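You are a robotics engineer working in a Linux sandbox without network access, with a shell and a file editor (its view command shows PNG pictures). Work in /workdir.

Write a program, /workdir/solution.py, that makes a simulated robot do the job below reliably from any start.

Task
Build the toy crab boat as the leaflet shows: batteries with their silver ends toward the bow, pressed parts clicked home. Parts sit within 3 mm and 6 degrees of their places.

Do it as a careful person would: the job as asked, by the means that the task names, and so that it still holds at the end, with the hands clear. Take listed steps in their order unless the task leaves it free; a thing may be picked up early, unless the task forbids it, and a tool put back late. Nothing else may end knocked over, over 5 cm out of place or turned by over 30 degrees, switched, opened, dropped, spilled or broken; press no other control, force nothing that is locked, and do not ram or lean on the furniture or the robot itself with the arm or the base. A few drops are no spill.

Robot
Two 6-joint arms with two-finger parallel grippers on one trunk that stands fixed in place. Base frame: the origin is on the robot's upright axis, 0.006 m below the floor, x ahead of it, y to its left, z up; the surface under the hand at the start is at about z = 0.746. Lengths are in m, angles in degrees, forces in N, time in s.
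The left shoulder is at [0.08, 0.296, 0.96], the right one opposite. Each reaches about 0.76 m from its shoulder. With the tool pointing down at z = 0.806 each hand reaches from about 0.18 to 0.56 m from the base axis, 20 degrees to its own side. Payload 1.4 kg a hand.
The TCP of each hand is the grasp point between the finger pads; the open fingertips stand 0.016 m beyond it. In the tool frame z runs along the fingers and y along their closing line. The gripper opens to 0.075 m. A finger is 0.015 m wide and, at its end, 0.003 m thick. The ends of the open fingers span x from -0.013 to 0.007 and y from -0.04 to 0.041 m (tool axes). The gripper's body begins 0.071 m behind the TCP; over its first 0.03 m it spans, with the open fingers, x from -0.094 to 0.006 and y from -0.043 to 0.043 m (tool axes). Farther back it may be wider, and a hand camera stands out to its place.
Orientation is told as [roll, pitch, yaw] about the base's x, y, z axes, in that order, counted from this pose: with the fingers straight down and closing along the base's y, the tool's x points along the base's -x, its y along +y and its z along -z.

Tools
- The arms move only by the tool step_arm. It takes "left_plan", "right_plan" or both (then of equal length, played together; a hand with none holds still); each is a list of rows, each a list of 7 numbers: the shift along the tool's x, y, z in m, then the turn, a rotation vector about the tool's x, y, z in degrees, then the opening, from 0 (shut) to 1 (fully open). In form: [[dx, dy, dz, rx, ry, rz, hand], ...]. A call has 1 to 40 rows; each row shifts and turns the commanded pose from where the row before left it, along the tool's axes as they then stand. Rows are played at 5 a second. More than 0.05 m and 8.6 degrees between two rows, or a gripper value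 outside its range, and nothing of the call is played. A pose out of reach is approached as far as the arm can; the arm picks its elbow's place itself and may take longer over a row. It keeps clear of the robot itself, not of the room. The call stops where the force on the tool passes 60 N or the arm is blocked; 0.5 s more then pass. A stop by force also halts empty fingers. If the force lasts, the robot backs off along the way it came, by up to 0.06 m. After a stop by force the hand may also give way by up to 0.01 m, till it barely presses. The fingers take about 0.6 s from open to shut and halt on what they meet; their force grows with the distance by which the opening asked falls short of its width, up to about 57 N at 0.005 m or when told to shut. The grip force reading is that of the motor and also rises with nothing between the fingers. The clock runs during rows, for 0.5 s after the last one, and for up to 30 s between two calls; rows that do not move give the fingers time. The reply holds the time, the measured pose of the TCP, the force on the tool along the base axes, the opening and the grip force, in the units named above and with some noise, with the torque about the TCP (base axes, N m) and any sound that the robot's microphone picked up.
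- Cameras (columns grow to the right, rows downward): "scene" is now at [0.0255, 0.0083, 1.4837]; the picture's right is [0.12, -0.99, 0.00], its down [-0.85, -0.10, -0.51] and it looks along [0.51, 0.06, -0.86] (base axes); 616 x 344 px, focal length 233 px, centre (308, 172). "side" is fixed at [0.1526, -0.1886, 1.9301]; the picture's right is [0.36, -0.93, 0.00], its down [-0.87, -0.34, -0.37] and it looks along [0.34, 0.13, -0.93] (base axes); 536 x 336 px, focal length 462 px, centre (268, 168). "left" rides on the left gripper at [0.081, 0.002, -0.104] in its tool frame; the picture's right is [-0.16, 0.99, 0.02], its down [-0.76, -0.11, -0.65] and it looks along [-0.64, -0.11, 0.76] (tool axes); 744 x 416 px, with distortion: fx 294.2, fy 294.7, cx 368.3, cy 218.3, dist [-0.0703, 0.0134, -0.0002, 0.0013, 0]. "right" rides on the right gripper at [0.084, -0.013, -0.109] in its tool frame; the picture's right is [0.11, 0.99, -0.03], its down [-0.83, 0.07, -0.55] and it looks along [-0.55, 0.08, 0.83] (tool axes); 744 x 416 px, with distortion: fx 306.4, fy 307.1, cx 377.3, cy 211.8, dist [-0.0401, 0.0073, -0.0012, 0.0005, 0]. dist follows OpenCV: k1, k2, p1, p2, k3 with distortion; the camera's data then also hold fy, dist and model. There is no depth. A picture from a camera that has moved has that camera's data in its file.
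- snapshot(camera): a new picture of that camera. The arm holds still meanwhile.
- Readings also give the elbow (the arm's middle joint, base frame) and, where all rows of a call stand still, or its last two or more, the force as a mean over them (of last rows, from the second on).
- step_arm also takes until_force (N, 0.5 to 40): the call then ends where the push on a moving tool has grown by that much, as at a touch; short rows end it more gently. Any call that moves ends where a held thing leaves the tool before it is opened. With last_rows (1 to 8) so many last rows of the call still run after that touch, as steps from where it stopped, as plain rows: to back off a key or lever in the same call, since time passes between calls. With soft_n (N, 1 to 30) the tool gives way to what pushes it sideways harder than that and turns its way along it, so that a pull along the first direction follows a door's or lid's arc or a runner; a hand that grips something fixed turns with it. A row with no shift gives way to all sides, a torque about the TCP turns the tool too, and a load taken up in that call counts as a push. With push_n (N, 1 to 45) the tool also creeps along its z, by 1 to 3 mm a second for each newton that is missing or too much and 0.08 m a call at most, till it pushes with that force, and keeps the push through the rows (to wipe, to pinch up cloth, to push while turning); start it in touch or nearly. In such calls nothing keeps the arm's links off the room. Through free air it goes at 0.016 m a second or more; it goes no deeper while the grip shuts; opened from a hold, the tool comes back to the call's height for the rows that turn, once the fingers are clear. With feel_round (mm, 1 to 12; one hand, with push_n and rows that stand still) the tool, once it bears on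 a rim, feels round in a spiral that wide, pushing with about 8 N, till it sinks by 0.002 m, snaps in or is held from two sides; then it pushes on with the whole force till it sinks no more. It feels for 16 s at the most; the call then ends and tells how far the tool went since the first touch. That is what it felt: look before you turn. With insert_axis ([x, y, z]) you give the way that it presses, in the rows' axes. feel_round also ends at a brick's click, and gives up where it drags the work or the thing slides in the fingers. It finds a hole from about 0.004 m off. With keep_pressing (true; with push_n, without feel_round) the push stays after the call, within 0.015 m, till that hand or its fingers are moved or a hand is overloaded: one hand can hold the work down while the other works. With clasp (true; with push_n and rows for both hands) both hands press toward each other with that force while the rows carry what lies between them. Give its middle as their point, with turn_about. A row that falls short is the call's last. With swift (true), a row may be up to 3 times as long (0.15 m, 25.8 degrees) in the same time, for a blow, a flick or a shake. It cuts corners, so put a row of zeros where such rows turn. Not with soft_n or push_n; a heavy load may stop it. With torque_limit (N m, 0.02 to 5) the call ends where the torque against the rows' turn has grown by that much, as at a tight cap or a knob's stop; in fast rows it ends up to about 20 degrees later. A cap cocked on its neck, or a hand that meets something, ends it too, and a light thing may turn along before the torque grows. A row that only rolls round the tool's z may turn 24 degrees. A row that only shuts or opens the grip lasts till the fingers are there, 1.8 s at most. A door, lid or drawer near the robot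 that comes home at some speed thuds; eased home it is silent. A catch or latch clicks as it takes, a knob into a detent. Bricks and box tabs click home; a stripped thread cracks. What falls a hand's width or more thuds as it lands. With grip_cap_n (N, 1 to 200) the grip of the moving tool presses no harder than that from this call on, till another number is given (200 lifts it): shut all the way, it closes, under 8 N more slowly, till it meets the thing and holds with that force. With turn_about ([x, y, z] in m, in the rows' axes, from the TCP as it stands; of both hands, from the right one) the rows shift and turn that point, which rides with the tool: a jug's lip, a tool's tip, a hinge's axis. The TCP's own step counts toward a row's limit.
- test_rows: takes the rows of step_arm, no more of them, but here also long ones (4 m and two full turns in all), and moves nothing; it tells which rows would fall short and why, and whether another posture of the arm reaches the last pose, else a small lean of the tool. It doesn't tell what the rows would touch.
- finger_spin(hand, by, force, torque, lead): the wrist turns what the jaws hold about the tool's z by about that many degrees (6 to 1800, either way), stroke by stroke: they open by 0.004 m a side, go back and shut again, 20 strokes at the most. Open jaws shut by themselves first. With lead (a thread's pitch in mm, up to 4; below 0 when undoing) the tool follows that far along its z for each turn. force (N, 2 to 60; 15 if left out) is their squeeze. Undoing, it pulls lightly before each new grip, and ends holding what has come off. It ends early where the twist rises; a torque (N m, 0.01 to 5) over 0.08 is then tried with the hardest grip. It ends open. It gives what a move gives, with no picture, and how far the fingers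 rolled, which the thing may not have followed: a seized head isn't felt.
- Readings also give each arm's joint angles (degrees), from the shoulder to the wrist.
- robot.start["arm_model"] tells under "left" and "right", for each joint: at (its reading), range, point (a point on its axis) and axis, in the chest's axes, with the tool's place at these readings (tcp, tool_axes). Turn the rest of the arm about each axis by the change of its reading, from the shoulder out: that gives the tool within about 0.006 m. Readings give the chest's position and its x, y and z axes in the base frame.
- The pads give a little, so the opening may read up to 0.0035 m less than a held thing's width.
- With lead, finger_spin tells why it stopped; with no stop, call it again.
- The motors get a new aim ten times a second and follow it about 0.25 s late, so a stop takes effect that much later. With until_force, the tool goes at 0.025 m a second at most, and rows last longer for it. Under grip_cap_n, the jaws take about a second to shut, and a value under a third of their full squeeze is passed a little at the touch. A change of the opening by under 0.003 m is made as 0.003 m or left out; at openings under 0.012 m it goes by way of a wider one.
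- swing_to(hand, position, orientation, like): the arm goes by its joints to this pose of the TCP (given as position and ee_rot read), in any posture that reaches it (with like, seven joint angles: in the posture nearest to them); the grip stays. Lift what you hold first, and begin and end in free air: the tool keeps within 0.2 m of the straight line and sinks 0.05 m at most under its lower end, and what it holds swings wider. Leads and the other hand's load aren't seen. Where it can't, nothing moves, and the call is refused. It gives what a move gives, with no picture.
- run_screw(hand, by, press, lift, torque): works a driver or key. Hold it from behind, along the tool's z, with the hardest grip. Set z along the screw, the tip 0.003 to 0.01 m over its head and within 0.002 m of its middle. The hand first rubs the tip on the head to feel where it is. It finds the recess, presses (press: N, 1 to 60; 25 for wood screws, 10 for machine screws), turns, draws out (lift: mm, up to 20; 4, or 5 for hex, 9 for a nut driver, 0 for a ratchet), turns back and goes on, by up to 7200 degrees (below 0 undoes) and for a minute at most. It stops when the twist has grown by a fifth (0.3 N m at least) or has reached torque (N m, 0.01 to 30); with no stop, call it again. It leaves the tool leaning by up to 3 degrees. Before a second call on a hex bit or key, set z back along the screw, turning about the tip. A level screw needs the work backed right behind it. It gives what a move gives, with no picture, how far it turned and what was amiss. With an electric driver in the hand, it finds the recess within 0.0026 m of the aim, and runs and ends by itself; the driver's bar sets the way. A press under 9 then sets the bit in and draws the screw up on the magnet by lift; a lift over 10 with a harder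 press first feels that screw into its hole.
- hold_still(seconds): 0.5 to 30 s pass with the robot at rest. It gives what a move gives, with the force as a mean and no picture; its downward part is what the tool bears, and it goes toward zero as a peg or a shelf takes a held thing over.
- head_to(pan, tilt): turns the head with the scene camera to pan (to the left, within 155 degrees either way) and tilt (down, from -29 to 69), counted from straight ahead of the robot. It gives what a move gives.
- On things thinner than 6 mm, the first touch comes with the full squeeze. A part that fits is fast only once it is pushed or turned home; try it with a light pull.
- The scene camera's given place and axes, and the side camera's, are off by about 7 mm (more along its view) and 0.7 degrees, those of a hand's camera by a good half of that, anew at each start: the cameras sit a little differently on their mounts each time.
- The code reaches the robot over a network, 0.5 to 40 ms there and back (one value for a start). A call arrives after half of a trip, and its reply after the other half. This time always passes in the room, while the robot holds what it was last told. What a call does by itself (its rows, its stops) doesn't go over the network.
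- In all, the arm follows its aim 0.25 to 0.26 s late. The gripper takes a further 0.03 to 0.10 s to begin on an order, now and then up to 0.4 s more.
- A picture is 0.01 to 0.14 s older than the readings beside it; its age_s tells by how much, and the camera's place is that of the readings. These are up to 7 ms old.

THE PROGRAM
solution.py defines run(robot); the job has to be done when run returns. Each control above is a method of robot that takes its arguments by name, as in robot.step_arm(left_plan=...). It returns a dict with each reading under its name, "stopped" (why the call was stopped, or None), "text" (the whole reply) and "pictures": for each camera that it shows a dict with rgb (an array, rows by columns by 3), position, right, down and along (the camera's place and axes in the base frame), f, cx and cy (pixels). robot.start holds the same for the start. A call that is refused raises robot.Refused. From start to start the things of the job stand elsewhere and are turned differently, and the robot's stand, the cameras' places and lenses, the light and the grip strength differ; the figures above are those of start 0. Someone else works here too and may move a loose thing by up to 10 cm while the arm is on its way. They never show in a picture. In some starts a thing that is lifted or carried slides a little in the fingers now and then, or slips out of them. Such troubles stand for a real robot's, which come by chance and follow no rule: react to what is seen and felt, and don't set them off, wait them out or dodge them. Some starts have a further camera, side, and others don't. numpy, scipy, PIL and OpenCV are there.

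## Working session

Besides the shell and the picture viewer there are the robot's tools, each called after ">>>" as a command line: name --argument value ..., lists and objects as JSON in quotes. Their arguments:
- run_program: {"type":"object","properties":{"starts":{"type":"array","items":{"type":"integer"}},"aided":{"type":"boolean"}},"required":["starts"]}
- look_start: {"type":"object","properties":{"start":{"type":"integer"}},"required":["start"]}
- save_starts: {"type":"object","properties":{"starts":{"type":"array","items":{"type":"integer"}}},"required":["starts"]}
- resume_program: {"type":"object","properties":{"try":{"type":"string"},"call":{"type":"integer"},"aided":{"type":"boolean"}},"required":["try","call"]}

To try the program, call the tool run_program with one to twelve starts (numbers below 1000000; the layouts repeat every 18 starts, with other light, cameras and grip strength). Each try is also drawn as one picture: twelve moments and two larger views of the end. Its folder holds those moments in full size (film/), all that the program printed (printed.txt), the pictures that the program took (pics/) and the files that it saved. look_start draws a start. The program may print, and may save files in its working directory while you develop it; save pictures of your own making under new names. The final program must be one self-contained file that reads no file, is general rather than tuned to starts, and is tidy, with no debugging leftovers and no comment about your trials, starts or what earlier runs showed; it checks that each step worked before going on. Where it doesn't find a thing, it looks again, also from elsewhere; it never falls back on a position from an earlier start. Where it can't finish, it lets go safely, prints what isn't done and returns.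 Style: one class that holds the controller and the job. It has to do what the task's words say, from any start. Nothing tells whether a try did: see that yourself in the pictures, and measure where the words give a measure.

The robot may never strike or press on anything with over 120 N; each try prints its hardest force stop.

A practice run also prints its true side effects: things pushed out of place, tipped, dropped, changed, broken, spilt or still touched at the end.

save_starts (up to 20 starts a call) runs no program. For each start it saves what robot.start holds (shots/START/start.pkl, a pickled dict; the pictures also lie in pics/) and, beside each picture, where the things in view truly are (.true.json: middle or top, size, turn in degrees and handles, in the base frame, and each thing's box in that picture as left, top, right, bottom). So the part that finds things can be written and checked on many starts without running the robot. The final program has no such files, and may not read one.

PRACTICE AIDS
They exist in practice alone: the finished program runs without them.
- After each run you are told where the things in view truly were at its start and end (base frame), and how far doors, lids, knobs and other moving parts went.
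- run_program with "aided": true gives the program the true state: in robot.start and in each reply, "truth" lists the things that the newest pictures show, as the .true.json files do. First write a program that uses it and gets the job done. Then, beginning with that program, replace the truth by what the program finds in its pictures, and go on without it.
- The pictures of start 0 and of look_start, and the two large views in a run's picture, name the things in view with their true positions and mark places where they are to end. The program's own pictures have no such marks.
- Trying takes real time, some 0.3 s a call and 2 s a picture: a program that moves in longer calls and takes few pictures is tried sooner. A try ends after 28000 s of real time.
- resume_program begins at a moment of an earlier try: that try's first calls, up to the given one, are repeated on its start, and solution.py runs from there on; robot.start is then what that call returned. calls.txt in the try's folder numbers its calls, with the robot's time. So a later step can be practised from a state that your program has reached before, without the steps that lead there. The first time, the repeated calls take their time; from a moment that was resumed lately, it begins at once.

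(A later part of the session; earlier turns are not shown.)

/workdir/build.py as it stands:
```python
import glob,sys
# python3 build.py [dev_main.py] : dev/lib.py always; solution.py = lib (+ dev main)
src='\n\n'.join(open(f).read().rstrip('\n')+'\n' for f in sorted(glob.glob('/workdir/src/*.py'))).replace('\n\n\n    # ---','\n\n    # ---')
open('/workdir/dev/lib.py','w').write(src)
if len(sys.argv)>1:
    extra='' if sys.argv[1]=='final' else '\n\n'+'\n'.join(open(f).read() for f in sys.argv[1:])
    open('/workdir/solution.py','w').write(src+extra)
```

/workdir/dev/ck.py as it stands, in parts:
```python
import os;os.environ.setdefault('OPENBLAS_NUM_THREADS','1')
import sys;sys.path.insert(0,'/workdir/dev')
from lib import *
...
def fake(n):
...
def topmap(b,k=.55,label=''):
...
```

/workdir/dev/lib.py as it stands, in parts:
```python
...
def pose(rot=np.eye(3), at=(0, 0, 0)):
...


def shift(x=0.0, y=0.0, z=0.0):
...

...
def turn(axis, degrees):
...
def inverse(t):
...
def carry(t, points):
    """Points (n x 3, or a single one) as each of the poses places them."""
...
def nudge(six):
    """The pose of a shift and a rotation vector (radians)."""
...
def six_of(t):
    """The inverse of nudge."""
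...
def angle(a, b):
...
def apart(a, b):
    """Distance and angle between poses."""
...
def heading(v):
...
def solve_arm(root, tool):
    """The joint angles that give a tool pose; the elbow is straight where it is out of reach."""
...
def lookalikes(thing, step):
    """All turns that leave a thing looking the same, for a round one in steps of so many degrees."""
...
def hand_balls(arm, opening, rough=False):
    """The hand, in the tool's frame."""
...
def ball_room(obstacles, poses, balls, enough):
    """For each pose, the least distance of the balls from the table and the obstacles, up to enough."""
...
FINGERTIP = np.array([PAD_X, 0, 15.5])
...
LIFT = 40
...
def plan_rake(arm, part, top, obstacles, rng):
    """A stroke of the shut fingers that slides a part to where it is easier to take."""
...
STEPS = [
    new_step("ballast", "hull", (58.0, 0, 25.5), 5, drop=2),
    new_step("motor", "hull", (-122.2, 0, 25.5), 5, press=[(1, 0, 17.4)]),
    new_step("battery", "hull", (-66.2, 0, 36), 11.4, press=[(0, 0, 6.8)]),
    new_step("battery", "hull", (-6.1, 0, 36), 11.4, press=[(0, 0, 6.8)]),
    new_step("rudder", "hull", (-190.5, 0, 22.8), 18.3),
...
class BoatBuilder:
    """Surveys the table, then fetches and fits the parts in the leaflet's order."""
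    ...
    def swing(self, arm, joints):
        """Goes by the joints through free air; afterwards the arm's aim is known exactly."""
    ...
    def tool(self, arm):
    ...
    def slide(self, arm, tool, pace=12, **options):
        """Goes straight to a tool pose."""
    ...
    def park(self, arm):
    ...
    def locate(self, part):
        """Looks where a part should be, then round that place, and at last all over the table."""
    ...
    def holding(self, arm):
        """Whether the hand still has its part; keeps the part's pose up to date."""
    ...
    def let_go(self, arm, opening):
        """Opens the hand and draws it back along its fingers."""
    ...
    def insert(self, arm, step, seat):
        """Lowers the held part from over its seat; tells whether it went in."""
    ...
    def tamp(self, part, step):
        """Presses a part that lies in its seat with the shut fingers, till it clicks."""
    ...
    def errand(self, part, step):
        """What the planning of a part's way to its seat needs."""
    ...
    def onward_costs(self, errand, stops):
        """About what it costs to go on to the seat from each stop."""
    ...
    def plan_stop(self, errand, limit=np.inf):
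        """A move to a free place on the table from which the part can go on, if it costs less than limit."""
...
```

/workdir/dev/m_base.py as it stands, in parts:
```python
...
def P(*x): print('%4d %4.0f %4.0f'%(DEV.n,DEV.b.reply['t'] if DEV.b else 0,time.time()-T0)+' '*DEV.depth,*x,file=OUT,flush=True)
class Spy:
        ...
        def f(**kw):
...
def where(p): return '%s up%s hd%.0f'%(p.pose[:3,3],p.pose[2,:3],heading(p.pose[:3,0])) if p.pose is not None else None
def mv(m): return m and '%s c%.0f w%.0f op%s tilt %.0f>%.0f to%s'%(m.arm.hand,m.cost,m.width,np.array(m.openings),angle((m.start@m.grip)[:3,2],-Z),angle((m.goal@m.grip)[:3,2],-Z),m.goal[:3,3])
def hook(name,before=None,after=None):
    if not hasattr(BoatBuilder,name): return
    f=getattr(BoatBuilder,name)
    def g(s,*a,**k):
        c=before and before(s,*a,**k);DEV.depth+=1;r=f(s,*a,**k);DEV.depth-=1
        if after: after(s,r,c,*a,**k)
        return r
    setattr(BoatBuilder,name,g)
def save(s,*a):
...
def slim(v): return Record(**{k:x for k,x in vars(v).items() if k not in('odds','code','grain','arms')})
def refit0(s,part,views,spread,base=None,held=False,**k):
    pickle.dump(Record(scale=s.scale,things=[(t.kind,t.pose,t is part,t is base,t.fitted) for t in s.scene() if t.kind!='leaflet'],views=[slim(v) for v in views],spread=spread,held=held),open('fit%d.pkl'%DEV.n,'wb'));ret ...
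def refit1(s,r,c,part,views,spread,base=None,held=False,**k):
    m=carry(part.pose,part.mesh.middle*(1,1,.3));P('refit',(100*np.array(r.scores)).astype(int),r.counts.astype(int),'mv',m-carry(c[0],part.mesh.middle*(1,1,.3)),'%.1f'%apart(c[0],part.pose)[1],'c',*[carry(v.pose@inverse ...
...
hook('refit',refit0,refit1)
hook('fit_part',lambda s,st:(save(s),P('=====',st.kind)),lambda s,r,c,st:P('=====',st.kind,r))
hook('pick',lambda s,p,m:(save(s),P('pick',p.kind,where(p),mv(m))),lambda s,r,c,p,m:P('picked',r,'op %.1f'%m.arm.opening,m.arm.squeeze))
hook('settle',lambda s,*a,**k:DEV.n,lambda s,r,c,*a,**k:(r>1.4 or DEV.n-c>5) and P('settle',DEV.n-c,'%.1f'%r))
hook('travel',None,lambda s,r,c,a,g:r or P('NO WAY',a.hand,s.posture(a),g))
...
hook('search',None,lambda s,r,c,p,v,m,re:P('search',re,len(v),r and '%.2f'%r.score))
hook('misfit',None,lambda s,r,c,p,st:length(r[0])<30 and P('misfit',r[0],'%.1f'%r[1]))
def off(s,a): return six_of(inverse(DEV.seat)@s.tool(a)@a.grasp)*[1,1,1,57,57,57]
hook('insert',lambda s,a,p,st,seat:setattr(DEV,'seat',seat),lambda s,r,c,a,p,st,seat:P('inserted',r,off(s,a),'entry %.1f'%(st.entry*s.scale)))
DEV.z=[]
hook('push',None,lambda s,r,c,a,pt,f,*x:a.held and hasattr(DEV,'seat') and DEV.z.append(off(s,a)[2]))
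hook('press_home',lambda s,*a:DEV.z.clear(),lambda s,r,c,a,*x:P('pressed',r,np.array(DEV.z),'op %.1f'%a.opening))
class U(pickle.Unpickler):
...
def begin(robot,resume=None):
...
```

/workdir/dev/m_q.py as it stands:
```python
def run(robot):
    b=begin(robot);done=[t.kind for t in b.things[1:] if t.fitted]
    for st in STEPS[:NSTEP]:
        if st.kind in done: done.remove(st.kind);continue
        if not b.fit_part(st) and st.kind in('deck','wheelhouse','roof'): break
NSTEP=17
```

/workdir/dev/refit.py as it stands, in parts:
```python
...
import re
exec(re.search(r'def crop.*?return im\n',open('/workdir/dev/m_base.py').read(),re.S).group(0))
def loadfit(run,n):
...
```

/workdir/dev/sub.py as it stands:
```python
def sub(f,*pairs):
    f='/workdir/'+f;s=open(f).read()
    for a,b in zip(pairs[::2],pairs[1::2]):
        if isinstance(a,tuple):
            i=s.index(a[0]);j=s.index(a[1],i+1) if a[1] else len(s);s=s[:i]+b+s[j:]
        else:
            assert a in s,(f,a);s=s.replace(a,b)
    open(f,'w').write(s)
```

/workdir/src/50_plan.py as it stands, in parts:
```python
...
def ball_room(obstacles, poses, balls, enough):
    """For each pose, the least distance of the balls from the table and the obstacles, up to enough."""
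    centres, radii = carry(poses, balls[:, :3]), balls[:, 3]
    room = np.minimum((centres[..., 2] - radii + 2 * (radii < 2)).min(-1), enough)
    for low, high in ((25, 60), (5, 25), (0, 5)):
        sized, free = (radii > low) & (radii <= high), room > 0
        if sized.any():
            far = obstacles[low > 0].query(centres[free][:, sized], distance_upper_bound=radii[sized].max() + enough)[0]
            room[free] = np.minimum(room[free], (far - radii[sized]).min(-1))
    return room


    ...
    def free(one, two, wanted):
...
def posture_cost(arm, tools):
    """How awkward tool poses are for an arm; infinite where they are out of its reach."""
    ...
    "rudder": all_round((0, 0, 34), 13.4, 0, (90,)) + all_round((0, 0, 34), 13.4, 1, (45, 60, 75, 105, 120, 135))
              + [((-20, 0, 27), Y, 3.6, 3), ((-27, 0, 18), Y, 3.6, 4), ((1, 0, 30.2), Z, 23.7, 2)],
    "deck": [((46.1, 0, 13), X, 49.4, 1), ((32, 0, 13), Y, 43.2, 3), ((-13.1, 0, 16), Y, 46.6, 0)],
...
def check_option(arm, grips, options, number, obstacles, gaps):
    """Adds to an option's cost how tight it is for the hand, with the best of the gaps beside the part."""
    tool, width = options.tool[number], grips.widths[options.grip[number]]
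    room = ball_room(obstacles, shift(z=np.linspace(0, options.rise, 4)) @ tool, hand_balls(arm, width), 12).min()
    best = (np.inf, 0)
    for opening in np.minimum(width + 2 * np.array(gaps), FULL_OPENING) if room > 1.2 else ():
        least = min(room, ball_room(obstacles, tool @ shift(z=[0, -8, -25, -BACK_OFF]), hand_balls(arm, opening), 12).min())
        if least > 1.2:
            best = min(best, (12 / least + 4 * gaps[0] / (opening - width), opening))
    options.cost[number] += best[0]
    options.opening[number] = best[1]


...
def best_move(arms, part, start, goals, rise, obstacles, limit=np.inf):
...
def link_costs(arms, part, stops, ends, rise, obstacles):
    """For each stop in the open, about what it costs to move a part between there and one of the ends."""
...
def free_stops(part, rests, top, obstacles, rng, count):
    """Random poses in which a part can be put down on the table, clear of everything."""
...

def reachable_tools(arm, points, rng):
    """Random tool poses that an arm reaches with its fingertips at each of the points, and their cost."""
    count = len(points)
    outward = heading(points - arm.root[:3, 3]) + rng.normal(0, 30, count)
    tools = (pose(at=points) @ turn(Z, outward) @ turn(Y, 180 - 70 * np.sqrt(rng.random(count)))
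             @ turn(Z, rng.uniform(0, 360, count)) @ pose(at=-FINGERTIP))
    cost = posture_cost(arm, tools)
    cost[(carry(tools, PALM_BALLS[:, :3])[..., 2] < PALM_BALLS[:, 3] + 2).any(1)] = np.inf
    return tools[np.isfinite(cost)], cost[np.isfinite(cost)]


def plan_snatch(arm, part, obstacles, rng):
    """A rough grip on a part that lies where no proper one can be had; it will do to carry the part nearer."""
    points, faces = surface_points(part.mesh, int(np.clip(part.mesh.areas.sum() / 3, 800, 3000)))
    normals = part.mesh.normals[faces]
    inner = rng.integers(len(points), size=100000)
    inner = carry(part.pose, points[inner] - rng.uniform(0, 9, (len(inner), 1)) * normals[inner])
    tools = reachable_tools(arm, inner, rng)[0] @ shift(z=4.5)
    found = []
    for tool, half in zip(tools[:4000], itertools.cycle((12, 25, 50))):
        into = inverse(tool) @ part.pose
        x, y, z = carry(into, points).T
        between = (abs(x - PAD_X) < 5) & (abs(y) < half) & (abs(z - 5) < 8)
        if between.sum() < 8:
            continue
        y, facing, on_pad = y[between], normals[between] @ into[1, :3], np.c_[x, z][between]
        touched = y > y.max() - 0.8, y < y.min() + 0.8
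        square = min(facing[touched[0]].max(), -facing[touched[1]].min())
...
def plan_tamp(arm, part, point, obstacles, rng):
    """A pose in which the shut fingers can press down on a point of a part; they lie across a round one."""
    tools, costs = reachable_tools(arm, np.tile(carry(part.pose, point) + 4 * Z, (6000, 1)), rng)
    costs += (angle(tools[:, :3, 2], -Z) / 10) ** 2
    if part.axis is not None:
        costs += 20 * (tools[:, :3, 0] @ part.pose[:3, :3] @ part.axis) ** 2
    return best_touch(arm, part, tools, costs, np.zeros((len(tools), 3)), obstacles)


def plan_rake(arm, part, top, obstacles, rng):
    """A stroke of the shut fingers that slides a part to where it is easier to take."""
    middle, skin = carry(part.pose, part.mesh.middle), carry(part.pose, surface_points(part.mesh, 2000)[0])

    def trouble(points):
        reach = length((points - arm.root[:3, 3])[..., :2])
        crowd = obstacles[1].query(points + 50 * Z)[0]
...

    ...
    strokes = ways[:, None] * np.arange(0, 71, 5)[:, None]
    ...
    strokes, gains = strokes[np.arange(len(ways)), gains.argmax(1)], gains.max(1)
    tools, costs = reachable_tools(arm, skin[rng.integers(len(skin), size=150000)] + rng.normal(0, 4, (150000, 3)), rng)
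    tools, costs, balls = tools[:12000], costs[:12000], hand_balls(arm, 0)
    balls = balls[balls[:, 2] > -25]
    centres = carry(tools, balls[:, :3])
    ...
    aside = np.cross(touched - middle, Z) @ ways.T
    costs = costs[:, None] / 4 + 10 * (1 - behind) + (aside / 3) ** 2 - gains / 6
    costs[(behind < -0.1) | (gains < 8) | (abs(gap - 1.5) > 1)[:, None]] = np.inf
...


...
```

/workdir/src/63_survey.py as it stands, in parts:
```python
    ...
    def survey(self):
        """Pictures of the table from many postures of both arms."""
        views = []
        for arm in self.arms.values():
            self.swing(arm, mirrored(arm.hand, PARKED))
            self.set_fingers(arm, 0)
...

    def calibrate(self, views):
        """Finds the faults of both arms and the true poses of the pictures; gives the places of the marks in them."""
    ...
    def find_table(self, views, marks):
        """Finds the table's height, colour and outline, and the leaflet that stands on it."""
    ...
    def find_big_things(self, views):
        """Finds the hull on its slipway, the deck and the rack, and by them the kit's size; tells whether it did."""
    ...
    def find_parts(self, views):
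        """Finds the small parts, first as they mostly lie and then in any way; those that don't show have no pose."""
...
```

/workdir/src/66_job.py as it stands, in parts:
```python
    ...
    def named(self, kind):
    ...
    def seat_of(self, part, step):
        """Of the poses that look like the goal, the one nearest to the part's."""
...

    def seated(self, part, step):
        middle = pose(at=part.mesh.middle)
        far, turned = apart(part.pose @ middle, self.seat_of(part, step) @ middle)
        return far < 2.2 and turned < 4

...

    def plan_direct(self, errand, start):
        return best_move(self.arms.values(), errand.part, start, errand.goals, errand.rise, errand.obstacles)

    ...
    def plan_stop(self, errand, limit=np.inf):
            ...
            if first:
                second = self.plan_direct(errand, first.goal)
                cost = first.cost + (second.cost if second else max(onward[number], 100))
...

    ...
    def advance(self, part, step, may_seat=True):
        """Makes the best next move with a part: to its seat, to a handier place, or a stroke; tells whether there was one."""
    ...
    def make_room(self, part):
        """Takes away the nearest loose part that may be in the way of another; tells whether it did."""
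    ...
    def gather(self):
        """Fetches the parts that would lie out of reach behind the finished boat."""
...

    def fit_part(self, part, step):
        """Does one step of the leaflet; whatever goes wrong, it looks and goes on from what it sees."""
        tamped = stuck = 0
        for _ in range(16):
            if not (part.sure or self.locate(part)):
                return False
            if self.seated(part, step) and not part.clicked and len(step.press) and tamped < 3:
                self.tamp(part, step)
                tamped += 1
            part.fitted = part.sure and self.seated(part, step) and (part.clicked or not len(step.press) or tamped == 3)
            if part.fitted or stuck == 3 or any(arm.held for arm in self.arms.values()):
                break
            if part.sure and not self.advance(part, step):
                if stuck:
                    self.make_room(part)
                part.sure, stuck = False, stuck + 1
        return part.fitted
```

```bash
cd /workdir && cat src/35_shapes.py src/37_robot.py | cut -c1-220
```

```text
# ---------------------------------------------------------------- the kit, at its nominal size

# Every shape has x toward the bow and z up, as it sits in the finished boat.
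STATIONS = np.array([-180, -140, -100, -60, -20, 20, 50, 80, 110, 135, 155, 170, 180])
BEAM = np.array([46.0, 53.0, 55.5, 57.7, 57.6, 57.2, 54.8, 50.9, 43.2, 34.0, 23.3, 12.3, 2.3])


def waterline(z, breadth=1, inset=0, stern=-180, stem=180):
    x = stern + (STATIONS + 180) * (stem - stern) / 360
    port = np.stack(np.broadcast_arrays(x, np.maximum(BEAM * breadth - inset, 0.3), z), 1)
    return np.vstack([port * (1, -1, 1), port[::-1]])


def hull_shape():
    floor, rim, stern, inside, wall = 25.5, 69.4, -180.1, -175.8, 3.9
    shell = [waterline(20, 0.632, 0, stern, 138), waterline(35.6, 0.885, 0, stern, 156.0),
             waterline(rim, 1.004, 0, stern, 179.6), waterline(rim, 1, wall, inside, 177.3),
             waterline(40, 9 / 10, wall, inside, 158), waterline(floor, 2 / 3, wall, inside, 140)]
    wide, slot, tall, bed, thick, kerb, high = 10.2, 7.4, 36.6, 29.1, 2.8, 2.6, 30.4
    saddle = [(0, floor), (wide, floor), (wide, tall), (slot, tall), (slot, bed), (0, bed)]
    post, pin, span, plate, contact, tab = 5.4, 2.7, 17.0, 26.8, 9.2, 40.6
    cells = (-66.2, -6.1)
    return [loft(shell, ["oxide", "blue", "wood", "wood", "wood"]),
            fence("black", -122.2, 36.5, 30.4, kerb, floor, high), fence("wood", 58.0, 60.2, 30.2, kerb, floor, high),
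            *[slab("black", saddle, -thick, thick, shift(x + end) @ turn(Z, a) @ ALONG_Y, (9, floor + 1))
              for x in cells for end in (-span, span) for a in (90, -90)],
            *[block("steel", x + end, 0, 3 / 2, contact, floor, tab) for x in cells for end in (-plate, plate)],
            *[solid for x in (-165.4, 145.1) for solid in (rod("wood", post, floor, rim, shift(x)),
                                                           peg("wood", x, 0, pin, rim, 77, 1))],
            peg("brass", -190.5, 0, 2.8, 40, 59.2, 1), block("brass", -188, 0, 16, 13.6, 35.7, 40.4)]


def slipway_shape():
    return [block("slipway", -17.7, 0, 344.9, 129.4, 0, 8.2), block("slipway", -177.8, 0, 12.1, 66.3, 8, 22.0),
            *[block("steel", -10.0, y, 23.7, 26.3, 0, 3.8) for y in (-78.6, 77.6)]]


def deck_shape():
    top, wall = 4.2, 2.8
    rail = np.interp(STATIONS, (-180, -20, 50, 110, 155, 180), (11.3, 11.3, 12.3, 16.0, 19.5, 21.9))
    tray = [waterline(0), waterline(top), waterline(rail), waterline(rail, 1, wall, wall - 180, 176),
            waterline(top, 1, wall, wall - 180, 176), waterline(top, 1, wall + 1, wall - 179, 173)]
    long, wide, frame, high = 35.3, 45.2, 2.2, 9.6
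    foot, head, tall, notch, out, thick = 10.7, 7.8, 24.0, 17.1, 21.0, 2.3
    cheek = [(0, top), (foot, top), (head, tall), (4.1, tall), (2.7, notch), (0, notch)]
    return [loft(tray, ["brown", "white", "brown", "white", "wood"]),
            *[fence("black", x, long, wide, frame, top, high) for x in (-136.3, -96.2)],
            fence("white", -54.1, 32.3, 38.4, 3.2, top, 11.0),
            *[slab("black", cheek, -thick, thick, shift(-13.1, y) @ turn(Z, a) @ ALONG_Y, (6, top + 4))
              for y in (-out, out) for a in (0, 180)],
            block("wood", 46.1, 0, 49.4, 43.2, top, 17.3), peg("brown", 94.1, 0, 2.9, top, 16.2, 1),
            rod("brown", 6.4, top, 19.3, shift(124.2)),
            *[rod("brown", 3.2, 1, top + 1 / 20, shift(x)) for x in (-165.3, 145.1)]]


def rack_shape():
    top, out = 6.2, 25.1
    post = shift(78.7, -24.6)
    return [block("wood", 0, 0, 200, 90, 0, top), rod("wood", 2.4, top, 15.7, shift(75.2, 25.1)),
            rod("wood", 5.4, top, 32.6, post), rod("wood", 3.3, top, 50, post),
            *[solid for x in (-82.3, -48.3) for y in (-out, out) for solid in (
                block("wood", x, y, 6, 15, top, 9), *[block("wood", x, y + d, 6, 3, top, 17.9) for d in (-9, 9)])],
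            *[block("wood", x, 0, 3.8, 36.1, top, 9.2) for x in (-2.4, 20.4)]]


def ballast_shape():
    return [block("lead", 0, 0, 53.6, 23.6, 0, 15.3)]


def motor_shape():
    wide, tall, radius, axle = 23.7, 17.4, 3.1, shift(z=9) @ ALONG_X
    return [cushion("steel", -3.5, 20.4, wide, tall, radius), cushion("red", 11.3, 9.4, wide, tall, radius),
            rod("steel", 1, -22, -14, axle), rod("brass", 2.8, -25.9, -20.2, axle)]


def battery_shape():
    radius, end = 6.8, 24.2
    return [lathe(["cell", "steel"], [(radius, -end), (radius, 9.3), (radius, end)], ALONG_X)]


def rudder_shape():
    radius, bore, foot, thick, aft, crown, fore = 6.7, 3.0, 18.3, 1.8, -35.8, 40.1, -9.0
    blade = [(-30.8, 0), (fore, 0), (fore, 20), (-6, 20), (-6, crown), (-16.0, crown), (aft, 22.0), (aft, 4.1)]
    return [lathe("oxide", [(radius, foot), (radius, 42), (bore, 42), (bore, foot)], hollow=True),
            slab("oxide", blade, -thick, thick, ALONG_Y)]


def creel_shape():
    base, half, spring, top, end, hoop, band = 4, 15.0, 10.5, 26.7, 19.2, 6.0, 1.2
    arch = [(half * np.cos(a), spring + (top - spring) * np.sin(a)) for a in np.linspace(0, np.pi, 11)]
    ribs = np.array([hoop - band, hoop + band, end - 2 * band, end - 1 / 10, end])
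    rings = [[(x, z, y) for x, z in [(half, base), *arch, (-half, base)]] for y in np.r_[-ribs[::-1], ribs]]
    return [block("brown", 0, 0, 28.9, 38.9, 0, base), loft(rings, ["net", "black"] * 4 + ["net"], ALONG_Y)]


def drum_shape():
    flange, inner, outer = 10.7, 14.5, 17.8
    return [rod("rope", 8.7, -inner, inner, ALONG_Y), rod("brass", 2.4, -26, 26, ALONG_Y),
            rod("brass", flange, inner, outer, ALONG_Y), rod("brass", flange, -outer, -inner, ALONG_Y)]


def hatch_shape():
    under, top = 5.7, 8.3
    return [block("green", 0, 0, 25, 31, 0, under), block("green", 0, 0, 34.1, 40.0, under, top),
            rod("brass", 5.8, top, 18.9)]


def mast_shape():
    foot = 7.9
    return [lathe("spar", [(foot, 0), (foot, 14.9), (3.7, 18), (2.7, 125)]),
            rod("spar", 1.8, -26, 26, shift(z=97.4) @ ALONG_Y),
            lathe("white", [(2, 124), (4.2, 127), (4.1, 130), (2, 133)], facets=12)]


def ring_shape():
    a = np.arange(12) * np.pi / 6
    radius, half = 12.5, 5.1
    return [lathe([(["orange"] * 3 + ["white"] * 3) * 4],
                  np.c_[radius + 5.0 * np.cos(a), half + half * np.sin(a)], hollow=True)]


def wheelhouse_shape():
    long, wide, sill, lintel = 56.2, 50.2, 24.6, 35.3
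    return [fence(["white", "white", "shade", "white"], 0, long, wide, 3.3, 0, 41.8),
            *[block("glass", long / 2, y, 1, 10.7, sill, lintel) for y in (-14.5, 0, 14.5)],
            *[block("glass", 13.5, y, 18.3, 1, sill, lintel) for y in (-wide / 2, wide / 2)],
            *[block("brown", -13.0, y, 15.5, 1, 3.5, 34.5) for y in (-wide / 2, wide / 2)]]


def roof_shape():
    under, top = 6.5, 10.2
    return [block("red", 0, 0, 49, 43, 0, under), block("red", 0, 0, 65.5, 55.5, under, top),
            rod("wood", 5.7, top, 22.2, shift(-16.1)),
            *[peg("brass", 20.1, y, 2.1, top, 18.5, 1 / 2) for y in (-18.0, 18.0)]]


def light_shape(paint):
    radius, glass, base = 6.6, 6.3, 3.9
    return [rod("black", radius, 0, base), lathe(paint, [(glass, base), (glass, 13.6), (2.8, 16.5)])]


def stack_shape():
    radius, bore, top = 10.7, 6.2, 35.0
    return [lathe(["yellow", "black", "black", "black", "yellow"],
                  [(radius, 0), (radius, 26.3), (radius, top), (bore, top), (bore, 0)], hollow=True)]


def twofold(axis, height=0):
    return shift(z=height) @ turn(axis, [0, 180]) @ shift(z=-height)


def design(solids, twins=np.eye(4)[None], axis=None, usual=1):
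    """A kind of thing: its shape, the turns that leave it looking the same, the axis of a round one,
    and in how many ways it usually lies."""
    return Record(solids=solids, twins=twins, axis=axis, usual=usual)


DESIGNS = {
    "hull on slipway": design(hull_shape() + slipway_shape()),
    "hull": design(hull_shape()),
    "slipway": design(slipway_shape()),
    "deck": design(deck_shape()),
    "rack": design(rack_shape()),
    "roof": design(roof_shape()),
    "wheelhouse": design(wheelhouse_shape()),
    "creel": design(creel_shape(), twofold(Z)),
    "hatch": design(hatch_shape(), twofold(Z)),
    "ballast": design(ballast_shape(), pairs(twofold(X, 7.8), twofold(Z))),
    "battery": design(battery_shape(), axis=X),
    "ring": design(ring_shape(), twofold(X, 5), Z),
    "rudder": design(rudder_shape(), usual=3),
    "stack": design(stack_shape(), axis=Z),
    "drum": design(drum_shape(), twofold(Z), Y),
    "motor": design(motor_shape(), twofold(X, 9)),
    "mast": design(mast_shape(), twofold(Z), usual=2),
    "red light": design(light_shape("red lamp"), axis=Z, usual=2),
    "green light": design(light_shape("green lamp"), axis=Z, usual=2),
}


def new_thing(kind, scale, place=None):
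    made = DESIGNS[kind]
    twins = pose(made.twins[:, :3, :3], scale * made.twins[:, :3, 3])
    thing = Record(kind=kind, mesh=mesh_of(made.solids, scale), twins=twins, axis=made.axis, pose=place,
                   sure=place is not None, fitted=kind == "hull", clicked=False, grips=None)
    thing.rests = resting_poses(thing)
    return thing


def lookalikes(thing, step):
    """All turns that leave a thing looking the same, for a round one in steps of so many degrees."""
    return thing.twins if thing.axis is None else pairs(thing.twins, turn(thing.axis, np.arange(0, 360, step)))


def resting_poses(thing):
    """The ways in which a thing can lie on a level top, with its middle over the origin; the upright way first."""
    corners = thing.mesh.corners
    a, b, c = corners[thing.mesh.faces.T]
    volumes = dot(a, np.cross(b, c))
    centre = volumes @ (a + b + c) / 4 / volumes.sum()
    planes = ConvexHull(corners - centre).equations
    feet = -planes[:, :3] * planes[:, 3:]
    steady = -planes[(feet @ planes[:, :3].T + planes[:, 3]).max(1) < 1e-6, :3]
    ups, turns = [Z], lookalikes(thing, 10)[:, :3, :3]
    for way in (Y, -Y, X, -X, -Z):
        up = steady[(steady @ way).argmax()]
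        if angle(up, way) < 25 and angle((turns @ up)[:, None], np.array(ups)).min() > 35:
            ups.append(up)
    rests = np.array([pose(Rotation.align_vectors([Z], [up])[0].as_matrix()) for up in ups])
    middles = carry(rests, thing.mesh.middle)
    return shift(-middles[:, 0], -middles[:, 1], -carry(rests, corners)[..., 2].min(1)) @ rests
# ---------------------------------------------------------------- the robot's own shape

# Sections of a finger: z, its two ends along x, and its inner and outer face beyond half the opening.
FINGER = np.array([(-58, -94, 6.3, 2.8, 23), (-50, -76, 6.3, 2.5, 22), (-40, -57, 6.3, 1.8, 19),
                   (-30, -44, 6.3, 1.2, 14.5), (-20, -34, 6.3, .7, 10), (-10, -25, 6.3, .4, 6),
                   (0, -18, 6.3, .2, 4.2), (10, -11, 5.5, 0, 2.5), (15.5, -6, 3, 0, 1.2)])


def finger_shape(side, margin):
    rings = [[(x, side * y, z + margin) for x, y in ((fore + margin, outer + margin), (aft - margin, outer + margin),
                                                     (aft - margin, inner), (fore + margin, inner))][::side]
             for z, aft, fore, inner, outer in FINGER]
    return [loft(rings, "robot")]


FINGER_MESHES = {side: mesh_of(finger_shape(side, 0.8)) for side in (1, -1)}
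PALM_MESH = mesh_of([block("robot", -44, 0, 106, 132, -95, -56), block("robot", -44, 0, 80, 80, -230, -95),
                     block("robot", 30, 0, 100, 24, -135, -112)])
CAMERA_MESH = mesh_of([block("robot", 0, 0, 44, 44, -34, 4)])
LINK_MESHES = {j: mesh_of([rod("robot", 58, -50, length(np.array(LINKS[j + 1])) + 50,
                               turn(Y, np.degrees(np.arctan2(LINKS[j + 1][0], LINKS[j + 1][2]))))]) for j in (1, 2, 3)}


def arm_bodies(frames, opening, mount, own):
    """What of an arm can hide things from a camera, which may be its own."""
    bodies = [(PALM_MESH, frames[6])] + [(FINGER_MESHES[s], frames[6] @ shift(y=s * opening / 2)) for s in (1, -1)]
    if not own:
        bodies += [(CAMERA_MESH, frames[6] @ mount)] + [(LINK_MESHES[j], frames[j]) for j in LINK_MESHES]
    return [Record(mesh=mesh, pose=place) for mesh, place in bodies]
```

```bash
cd /workdir && cat > /tmp/e.py <<'EOF'
import sys;sys.path.insert(0,'/workdir/dev')
from sub import sub
sub('src/66_job.py',
('    def fit_part(',''),'''    def fit_part(self, part, step):
        """Does one step of the leaflet; whatever goes wrong, it looks and goes on from what it sees."""
        tamped = stuck = 0
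        for _ in range(16):
            if stuck == 3 or any(arm.held for arm in self.arms.values()) or not (part.sure or self.locate(part)):
                break
            if self.seated(part, step) and (part.clicked or not len(step.press) or tamped == 3):
                break
            if self.seated(part, step, 2.5) and not part.clicked and len(step.press) and tamped < 3:
                self.tamp(part, step)
                tamped += 1
            elif not self.advance(part, step):
                if stuck:
                    self.make_room(part)
                part.sure, stuck = False, stuck + 1
        part.fitted = part.pose is not None and self.seated(part, step)
        return part.fitted

    def explore(self):
        """Calibrates the arms and finds the kit; tells whether the hull and the deck were found."""
        for _ in range(3):
            views = self.survey()
            self.find_table(views, self.calibrate(views))
            if self.find_big_things(views):
                self.find_parts(views)
                return True
        return False

    def assemble(self, steps):
        """Does the steps one after the other; gives those that are left undone."""
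        for number, step in enumerate(steps):
            if step.kind == "deck":
                self.gather()
            spare = [thing for thing in self.things if thing.kind == step.kind and not thing.fitted]
            if not self.fit_part(max(spare, key=lambda thing: thing.sure), step):
                return steps[number:]
        return []

    def build(self):
        """Does the whole job and leaves the hands clear of it."""
        undone = self.assemble(STEPS) if self.explore() else STEPS
        for arm in self.arms.values():
            if self.holding(arm):
                self.slide(arm, shift(z=-2 * LIFT) @ self.tool(arm), until_force=15)
                self.let_go(arm, arm.width + 16)
            self.park(arm)
        print("Not fitted: " + ", ".join(step.kind for step in undone) if undone else "The boat is built.")


def run(robot):
    BoatBuilder(robot).build()
''',
'''    def seated(self, part, step):''','''    def seated(self, part, step, loose=1):''',
'far < 2.2 and turned < 4','far < 2.2 * loose and turned < 4 * loose')
sub('src/63_survey.py','''        views = []
        for arm in self.arms.values():
            self.swing(''','''        views, self.things, self.trunk.pose = [], [], np.eye(4)
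        for arm in self.arms.values():
            self.swing(''')
sub('dev/m_base.py',
('def mv(m)','def hook'),'''def mv(p,m): return '%s c%.0f w%.0f%s op%s tilt %.0f>%.0f to%s'%(m.arm.hand,m.cost,m.width,' S'*(m.centre is None),np.array(m.openings),angle((p.pose@m.grip)[:3,2],-Z),angle((m.goal@m.grip)[:3,2],-Z),m.goal[:3,3])
''',
("hook('fit_part'","hook('settle'"),'''hook('fit_part',lambda s,p,st:(save(s),P('=====',st.kind)),lambda s,r,c,p,st:P('=====',st.kind,bool(r)))
hook('gather',lambda s:(save(s),P('===== gather')),lambda s,r,c:P('===== gather',True))
hook('pick',lambda s,p,m:(save(s),P('pick',p.kind,where(p),mv(p,m))),lambda s,r,c,p,m:P('picked',r,'op %.1f'%m.arm.opening,m.arm.squeeze))
hook('rake',lambda s,p,m:(save(s),P('RAKE',p.kind,m.arm.hand,'c%.0f'%m.cost,m.stroke[:2].round(),where(p))))
hook('tamp',lambda s,p,st:(save(s),P('tamp')))
hook('approach',None,lambda s,r,c,p,m,side:r is None and P('noappr'))
hook('fits_in',None,lambda s,r,c,*a:r or P('NOFIT'))
hook('see_grasp',lambda s,a,*x:(a.grasp,DEV.k),lambda s,r,c,a,*x:(not r or DEV.k-c[1]>1 or apart(c[0],a.grasp)[0]>3) and P('slid',r,DEV.k-c[1],np.array(apart(c[0],a.grasp))))
hook('holding',lambda s,a:a.held,lambda s,r,c,a:c and not r and P('LOST'))
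''',
("hook('misfit'","def off"),'''def mis(s,p,st): return six_of(inverse(s.seat_of(p,st))@p.pose)*[1,1,1,57,57,57]
hook('check_seat',None,lambda s,r,c,p,st,v:P('misfit',mis(s,p,st),'' if p.sure else 'unsure'))
''',
"lambda s,a,p,st,seat:","lambda s,a,st,seat:","lambda s,r,c,a,p,st,seat:","lambda s,r,c,a,st,seat:",
"def refit0(s,part,views,spread,base=None,held=False,**k):\n    pickle","def refit0(s,part,views,spread,base=None,held=False,**k):\n    DEV.k+=1\n    os.path.exists('fit%d.pkl'%DEV.n) or pickle",
"hook('push',None,lambda s,r,c,a,pt,f,*x:a.held and hasattr(DEV,'seat') and DEV.z.append(off(s,a)[2]))","hook('push',None,lambda s,r,c,a,pt,f,*x:DEV.z.append(round(-f[-1][2])))",
"P('pressed',r,np.array(DEV.z),","P('pressed',r,np.array(DEV.z[-2:-1]),")
open('/workdir/dev/m_q.py','w').write('''def run(robot):
    b=begin(robot);done=sum(bool(t.fitted) for t in b.things if t.kind not in('hull','leaflet'))
    left=b.assemble(STEPS[done:NSTEP]);P('LEFT',len(left))
    for a in b.arms.values(): b.park(a)
NSTEP=17
''')
EOF
python3 /tmp/e.py && python3 build.py dev/m_base.py dev/m_q.py && cd dev && cat > /tmp/p.py <<'EOF'
import sys;sys.path.insert(0,'/workdir/dev')
from ck import *
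b=fake(5);cv2.imwrite('/workdir/dev/v.png',topmap(b,.7,5));print(b.named('ballast').pose)
EOF
python3 /tmp/p.py; grep -n "leaflet" /workdir/src/45_find.py | head
```

```text
[[ -0.3  -1.   -0.  660.5]
 [  1.   -0.3   0.  -42.2]
 [ -0.   -0.    1.    0.1]
 [  0.    0.    0.    1. ]]
25:def find_leaflet(marks, rng):
44:    return Record(kind="leaflet", mesh=mesh_of([wedge]), pose=place, fitted=False)
99:    room |= silhouette(view, [body for body in scene if body.kind == "leaflet"])
```

View /workdir/dev/v.png

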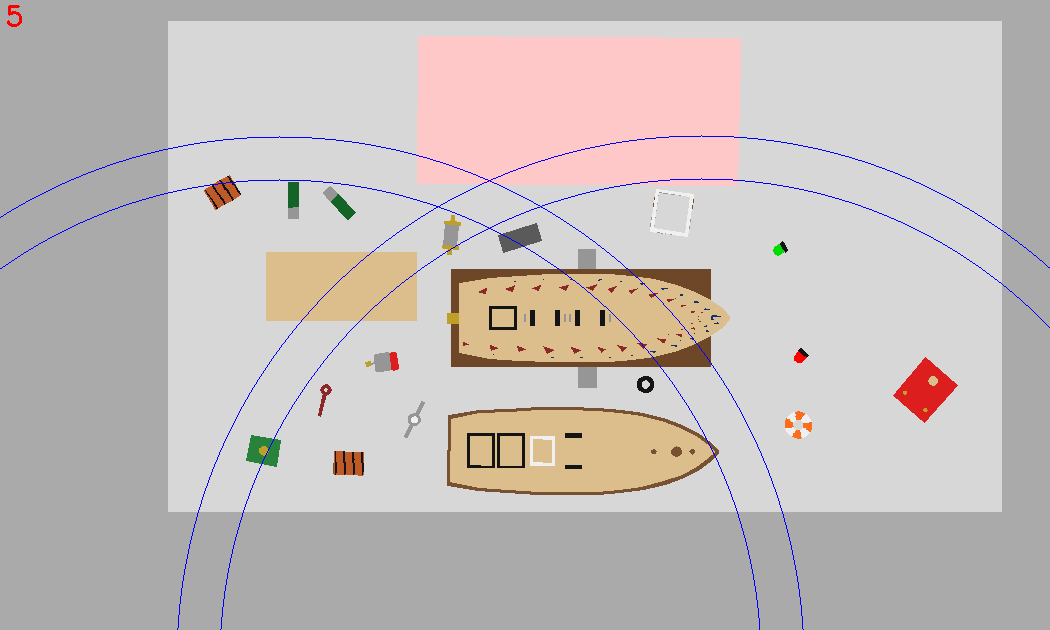

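```bash
cd /workdir/dev && cat > /tmp/p.py <<'EOF'
import sys;sys.path.insert(0,'/workdir/dev')
from ck import *
import lib
b=fake(5);p=b.named('ballast');b.named('drum').pose=shift(-200,300)@b.named('drum').pose;e=b.errand(p,STEPS[0]);print(b.scale)
bt=lib.best_touch
def f(arm,part,tools,costs,strokes,obs):
    ok=np.isfinite(costs);r=ball_room(obs,tools[ok],hand_balls(arm,0),7);print(arm.hand,len(tools),ok.sum(),'free',(r>1.5).sum(),np.sort(r)[-5:],'tilt',np.percentile(angle(tools[:,:3,2],-Z),[0,1,10,50]))
    r=ball_room(obs,tools,hand_balls(arm,0),7);k=r>1.5;print(' allfree',k.sum());print(np.c_[solve_arm(arm.root,tools[k]),carry(tools[k],FINGERTIP),angle(tools[k,:3,2],-Z),r[k]][:8])
    return bt(arm,part,tools,costs,strokes,obs)
lib.best_touch=f
for a in b.arms.values():
    t=time.time();m=plan_rake(a,p,b.top,e.obstacles,b.rng);print(m and (m.cost,m.stroke),time.time()-t)
EOF
python3 /tmp/p.py
```

```text
1.07338750286908
left 12000 890 free 2 [-0.  -0.   0.7  3.5  6.9] tilt [28.2 36.5 44.3 54.6]
 allfree 16
[[-17.1  85.6  35.3  15.8 -29.2  64.9 652.4  -9.6  13.1  51.1   6.4]
 [-16.7  90.1  27.4  19.2 -32.   75.8 656.6 -15.4  17.7  52.4   7. ]
 [-22.5  79.1  47.6  -0.2 -10.8  56.2 676.1 -28.3  23.3  55.2   2.1]
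 [-20.6  88.7  28.4  14.2 -22.9  62.8 665.8 -39.2  20.   53.3   3.5]
 [-18.9  88.8  31.1  14.3 -24.1  82.7 668.6 -26.9  12.4  51.2   2.2]
 [-16.6  91.8  29.6   8.8 -38.9  70.7 650.9 -27.2  17.1  60.3   2.1]
 [-18.4  86.2  37.3   9.8 -23.3  78.3 668.8 -17.1   7.5  51.6   5.1]
 [-15.3  85.2  45.2  -3.3 -36.8  80.9 658.1 -10.8  22.1  61.7   7. ]]
(np.float64(11.467918454826346), array([-17.1,  47. ,   0. ])) 2.3483951091766357
right 12000 806 free 2 [-0.  -0.   1.   5.   6.4] tilt [21.8 29.5 38.  50.4]
 allfree 32
[[ 13.7  80.4  35.1  26.9  29.7 -12.7 652.3 -55.7  22.4  47.1   1.9]
 [ 18.4  82.4  27.9  32.    0.8 -33.9 679.1 -67.5  17.9  38.6   4. ]
 [ 18.3  77.7  36.5  27.2   9.   -5.  668.4 -66.4  21.7  40.3   6.4]
 [ 12.4  83.2  39.4  14.6  29.9 -42.1 666.7 -50.2   4.1  51.2   2.6]
 [ 10.8  85.5  36.8  14.   34.6 -61.5 671.9 -48.9  15.   54.1   4.4]
 [ 11.7  85.3  29.8  22.4  28.7 -31.4 679.3 -63.9  18.1  50.4   1.5]
 [ 13.3  76.3  50.2   7.8  18.3 -46.3 681.4 -66.1  13.7  49.3   3.1]
 [ 18.8  77.6  39.3  21.3   5.2 -25.5 677.5 -54.1  20.   42.9   4.6]]
(np.float64(14.196141758178836), array([ 12.2, -68.9,   0. ])) 2.3973655700683594
```

```bash
cd /workdir && cat > /tmp/e.py <<'EOF'
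import sys;sys.path.insert(0,'/workdir/dev')
from sub import sub
sub('src/50_plan.py',
('def reachable_tools','def plan_snatch'),'''def reachable_tools(arm, points, obstacles, rng, count):
    """Up to so many random, free tool poses that an arm reaches with its fingertips at one of the points."""
    draws, kept = 5 * count, np.zeros((0, 4, 4))
    for _ in range(6):
        if len(kept) < 10:
            outward = heading(points[0] - arm.root[:3, 3]) + rng.normal(0, 30, draws)
            turns = turn(Z, outward) @ turn(Y, 180 - 70 * np.sqrt(rng.random(draws))) @ turn(Z, rng.uniform(0, 360, draws))
        else:
            turns = pose(rng.choice(kept, draws)[:, :3, :3]) @ nudge(rng.normal(size=(draws, 6)) * (0, 0, 0, .06, .06, .2))
        tools = pose(at=rng.choice(points, draws)) @ turns @ pose(at=-FINGERTIP)
        tools = tools[np.isfinite(posture_cost(arm, tools))][:count]
        kept = np.vstack([kept, tools[ball_room(obstacles, tools, hand_balls(arm, 0, True), 1) > 0]])
        if len(kept) >= count:
            break
    return kept[:count]


''',
'''    tools = reachable_tools(arm, inner, rng)[0] @ shift(z=4.5)
    found = []
    for tool, half in zip(tools[:4000],''','''    tools = reachable_tools(arm, inner, obstacles, rng, 6000) @ shift(z=4.5)
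    found = []
    for tool, half in zip(tools,''','size=100000)','size=20000)',
'''    tools, costs = reachable_tools(arm, np.tile(carry(part.pose, point) + 4 * Z, (6000, 1)), rng)
    costs += (''','''    tools = reachable_tools(arm, carry(part.pose, [point]) + 4 * Z, obstacles, rng, 3000)
    costs = posture_cost(arm, tools) + (''',
'''    tools, costs = reachable_tools(arm, skin[rng.integers(len(skin), size=150000)] + rng.normal(0, 4, (150000, 3)), rng)
    tools, costs, balls = tools[:12000], costs[:12000], hand_balls(arm, 0)
''','''    tools = reachable_tools(arm, rng.normal(rng.choice(skin, 20000), 4), obstacles, rng, 8000)
    balls = hand_balls(arm, 0)
''','costs = costs[:, None] / 4 + 10','costs = posture_cost(arm, tools)[:, None] / 4 + 10')
EOF
python3 /tmp/e.py && python3 build.py && cd dev && (timeout 570 python3 -m cProfile -o /tmp/prof dry.py 5 2>&1 | tail -5 & timeout 570 python3 dry.py 11 2>&1 | tail -5; wait); python3 -c "
import pstats;pstats.Stats('/tmp/prof').sort_stats('cumtime').print_stats(32)" | sed 's/\/workdir\/dev\///' | cut -c1-110 | tail -32
```

```text
11 |batt:RAKE(batt r c-5 t61 [-70.   0.]) r25 r13 |rudd:l7 r11 |G:|cree:l9 r9 |cree:r14 r10 |drum:RAKE(drum l c-7 t63 [-45.  54.]) l9S r11 |whee:l7 r9 |red :r23 |gree:r22 t221
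5 |ball:RAKE(ball r c7 t38 [ -0. -70.]) r15S r11 |moto:l22 |batt:l8S l19 |batt:l19 l13 r21 |G:gree.r4S drum.l22 whee.r12 |cree:l20 |red :r13 r18 |gree:r27 t371
       26    0.002    0.000  368.727   14.182 lib.py:2334(advance)
       17    0.007    0.000  344.452   20.262 lib.py:2387(fit_part)
   141336    3.654    0.000  290.967    0.002 lib.py:1401(check_option)
   222500  268.026    0.001  288.757    0.001 lib.py:1286(ball_room)
      174    0.004    0.000  281.149    1.616 lib.py:1441(best_move)
      348    5.744    0.017  281.146    0.808 lib.py:1414(plan_move)
       15    0.003    0.000  266.080   17.739 lib.py:2296(plan_stop)
       94    0.001    0.000  183.306    1.950 lib.py:2288(plan_direct)
       33    0.181    0.005   33.776    1.024 lib.py:1448(link_costs)
       18    0.001    0.000   28.565    1.587 lib.py:2291(onward_costs)
        1    0.001    0.001   26.585   26.585 lib.py:2373(gather)
        3    0.000    0.000   25.821    8.607 lib.py:2360(fetch)
        4    0.000    0.000   22.210    5.553 lib.py:2325(plan_fetch)
173928/151509    0.106    0.000   22.083    0.000 {built-in method builtins.min}
        5    0.000    0.000   21.981    4.396 lib.py:1583(cheapest)
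  172/110    0.002    0.000   19.816    0.180 dry.py:22(h)
       12    0.003    0.000   16.290    1.358 lib.py:2327(<genexpr>)
        8    0.973    0.122   16.287    2.036 lib.py:1494(plan_snatch)
       17    0.004    0.000   14.661    0.862 lib.py:2194(seat)
       10    0.580    0.058   14.400    1.440 lib.py:1477(reachable_tools)
   249151    1.297    0.000   14.031    0.000 lib.py:30(shift)
       95    0.004    0.000   13.173    0.139 lib.py:1765(travel)
   224236    3.178    0.000   12.463    0.000 lib.py:1277(hand_balls)
     8912    2.145    0.000   11.736    0.001 lib.py:1387(grip_options)
  4181447   10.558    0.000   10.558    0.000 {method 'reduce' of 'numpy.ufunc' objects}
     2005    0.048    0.000    9.671    0.005 lib.py:1298(arm_room)
      193    6.010    0.031    9.554    0.050 lib.py:1265(obstacles_of)
    21085    1.299    0.000    8.907    0.000 lib.py:1332(posture_cost)
       17    0.003    0.000    8.172    0.481 lib.py:2182(watch)
       95    0.037    0.000    7.665    0.081 lib.py:1308(find_way)
```

```bash
cd /workdir && cat > /tmp/e.py <<'EOF'
import sys;sys.path.insert(0,'/workdir/dev')
from sub import sub
sub('src/50_plan.py',
'''    room = ball_room(obstacles, shift(z=np.linspace(0, options.rise, 4)) @ tool, hand_balls(arm, width), 12).min()
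''','''    balls = hand_balls(arm, width)
    room = ball_room(obstacles, tool[None], balls, 2)[0]
    if room > 1.2:
        room = ball_room(obstacles, shift(z=np.linspace(0, options.rise, 4)) @ tool, balls, 12).min()
''','        if sized.any():','        if sized.any() and free.any():')
sub('src/66_job.py','''    def plan_direct(self, errand, start):
        return best_move(self.arms.values(), errand.part, start, errand.goals, errand.rise, errand.obstacles)''','''    def plan_direct(self, errand, start, limit=np.inf):
        return best_move(self.arms.values(), errand.part, start, errand.goals, errand.rise, errand.obstacles, limit)''',
'second = self.plan_direct(errand, first.goal)','second = onward[number] < 100 and self.plan_direct(errand, first.goal, limit - first.cost)')
EOF
python3 /tmp/e.py && python3 build.py && cd dev && (nohup python3 dry.py 9 12 13 17 3 1 4 8 > /tmp/d1.txt 2>&1 & nohup python3 dry.py 0 2 6 7 14 15 16 5 10 > /tmp/d2.txt 2>&1 & sleep 560; cat /tmp/d1.txt /tmp/d2.txt)
```

```text
9 |ball:l21 NOWATCH |moto:mast.l20 RAKE(moto l c-4 t51 [-66.  24.]) l4S l14 |batt:l19 l16 |rudd:l15 l17 l14 l16 l16 l17 l18 l19 l18 l19 l20 l20 l19 l20 l20 l18 FAILED |G:|drum:l10S r13 |red :r14 l19 |gree:r20 t178
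12 |ball:l19 r11 |moto:r11 r13 |batt:r23 r13 |batt:l29 r21 r13 |G:|cree:l10 r10 |cree:l11 r10 |roof:r11 NOWAY(l) NOWAY(l) |red :r27 t185
13 |moto:l11 r16 |batt:l23 r14 |batt:l25 r15 |rudd:l9 l13 |G:RAKE(ring r c-8 t39 [-69.  12.]) ring.r25 |mast:l9 r10 |roof:r13 r12 |red :r20 |gree:RAKE(gree r c-7 t55 [-54.  45.]) r4S l21 t162
0 |batt:l12 l16 |G:gree.r26 whee.r13S |deck:r8 l11 |cree:l21 l10 |roof:r14 r14 NOWATCH |red :r20 t80
2 |batt:l12 l14 |G:drum.l14 |cree:r8 l10 NOWAY(r) NOWATCH |whee:r13 l12 |roof:l9 l12 |red :r16 l19 |gree:r21 l19 t138
6 |moto:r14 l13 |batt:l20 l15 |G:red .r21 whee.r18 |cree:r8 l10 |cree:l10 NOWAY(r) NOWATCH |roof:r11 r12 |red :r22 |gree:l28 t109
7 |ball:l10 l9 l9 l9 l11 l11 l11 r16 r12 |moto:l10 l18 |batt:l18 l19 |batt:l31 |G:red .r6S |mast:l14 r10 |whee:r10 r11 |red :r14 r18 |gree:r4S r19 t132
14 |moto:l10 l16 |rudd:l20 |G:|mast:l10 r11 |whee:r28 r13 |roof:l9 r12 |red :l20 |gree:r20 t40
```

```bash
cd /workdir && cat > /tmp/e.py <<'EOF'
import sys;sys.path.insert(0,'/workdir/dev')
from sub import sub
sub('src/50_plan.py',
'((1, 0, 30.2), Z, 23.7, 2)],','((1, 0, 30.2), Z, 23.7, 2),\n                 ((-14.5, 0, 20), X, 42.5, 3), ((-22.4, 0, 12), X, 26.8, 2)],')
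EOF
python3 /tmp/e.py; python3 build.py; cat > /tmp/p.py <<'EOF'
import sys;sys.path.insert(0,'/workdir/dev')
from ck import *
for n,k,si in((9,'rudder',4),(17,'rudder',4),(7,'ballast',0)):
    b=fake(n);p=b.named(k);e=b.errand(p,STEPS[si]);print(n,p.pose[:3,3],p.pose[2,:3]*100,p.rests[:,2,:3]*100,np.unique(p.grips.widths.round(1),return_counts=True))
    for r in p.rests[:3]:
        st=free_stops(p,r[None],b.top,e.obstacles,b.rng,100)
        print(r[2,:3],'onward',np.sort(b.onward_costs(e,st))[[0,5,20]],'first',np.sort(link_costs(b.arms.values(),p,st,p.pose@lookalikes(p,10),LIFT,e.obstacles))[[0,5,20]])
    m=b.plan_stop(e);print(m.cost,m.width,m.goal[2,:3])
EOF
python3 /tmp/p.py; tail -n +4 /tmp/d1.txt; tail -n +6 /tmp/d2.txt
```

```text
9 [546.5 243.3   7. ] [14.6 98.9  0.7] [[  0.    0.  100. ]
 [ 13.6  99.1  -0. ]
 [ 13.6 -99.1  -0. ]
 [ 20.1   0.  -98. ]] (array([ 3.7, 13.8, 24.5, 27.7, 43.9]), array([ 711, 2004,  216,   22,  576]))
[0. 0. 1.] onward [8.3 8.5 9.5] first [inf inf inf]
[ 0.1  1.  -0. ] onward [112.1 113.4 117.3] first [ 9.8  9.9 11.4]
[ 0.1 -1.  -0. ] onward [110.8 113.4 117.7] first [inf inf inf]
14.506493388874814 24.467323496573012 [ 0.1  1.  -0. ]
17 [608.8 317.8   6.8] [ 13.8 -99.    0.5] [[  0.    0.  100. ]
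 [ 13.6  99.1  -0. ]
 [ 13.6 -99.1  -0. ]
 [ 20.1   0.  -98. ]] (array([ 3.7, 13.9, 24.6, 27.8, 44.1]), array([ 713, 2005,  220,   25,  576]))
[0. 0. 1.] onward [11.  11.1 11.9] first [inf inf inf]
[ 0.1  1.  -0. ] onward [109.  118.4 120.3] first [inf inf inf]
[ 0.1 -1.  -0. ] onward [117.9 119.  120. ] first [12.  12.1 13.2]
17.017115259351872 24.58505859187305 [ 0.1 -1.  -0. ]
7 [391.8 380.7  10.2] [ -1.  100.   -0.3] [[  0.   0. 100.]
 [  0. 100.   0.]
 [100.   0.   0.]] (array([16.4, 25.3, 57.4]), array([576, 576, 576]))
[0. 0. 1.] onward [  9.2 117.  117.9] first [11.8 11.9 12.4]
[0. 1. 0.] onward [116.3 117.2 117.9] first [6.4 6.5 6.5]
[1. 0. 0.] onward [105.3 116.9 118.2] first [14.2 14.3 15.2]
9.879633526616171 57.394572577322016 [-0.  1. -0.]
17 |moto:l9 l11 l11 l12 l11 l10 l11 l12 l13 l13 r13 l13 l13 l13 l13 l14 FAILED |batt:RAKE(batt l c8 t51 [-21.  56.]) l15S r16 |batt:l23 |rudd:l17 l15 l15 l17 l16 l17 l17 l18 l19 l19 l18 l19 l20 l20 l22 l20 FAILED |G:drum.l27 whee.r15 |cree:l8 r15 |mast:l22 r10 |whee:r7 r11 |gree:r23 NOWATCH t152
15 |ball:r11 r13 |moto:r7S l23 |batt:l18 l20 |batt:l14 r17 |G:stac.r9 |cree:r8 l13 |cree:l17 l12 |hatc:l9 r12 |ring:r24 |whee:l8 r12 |red :r14 r20 |gree:l21 t174
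```

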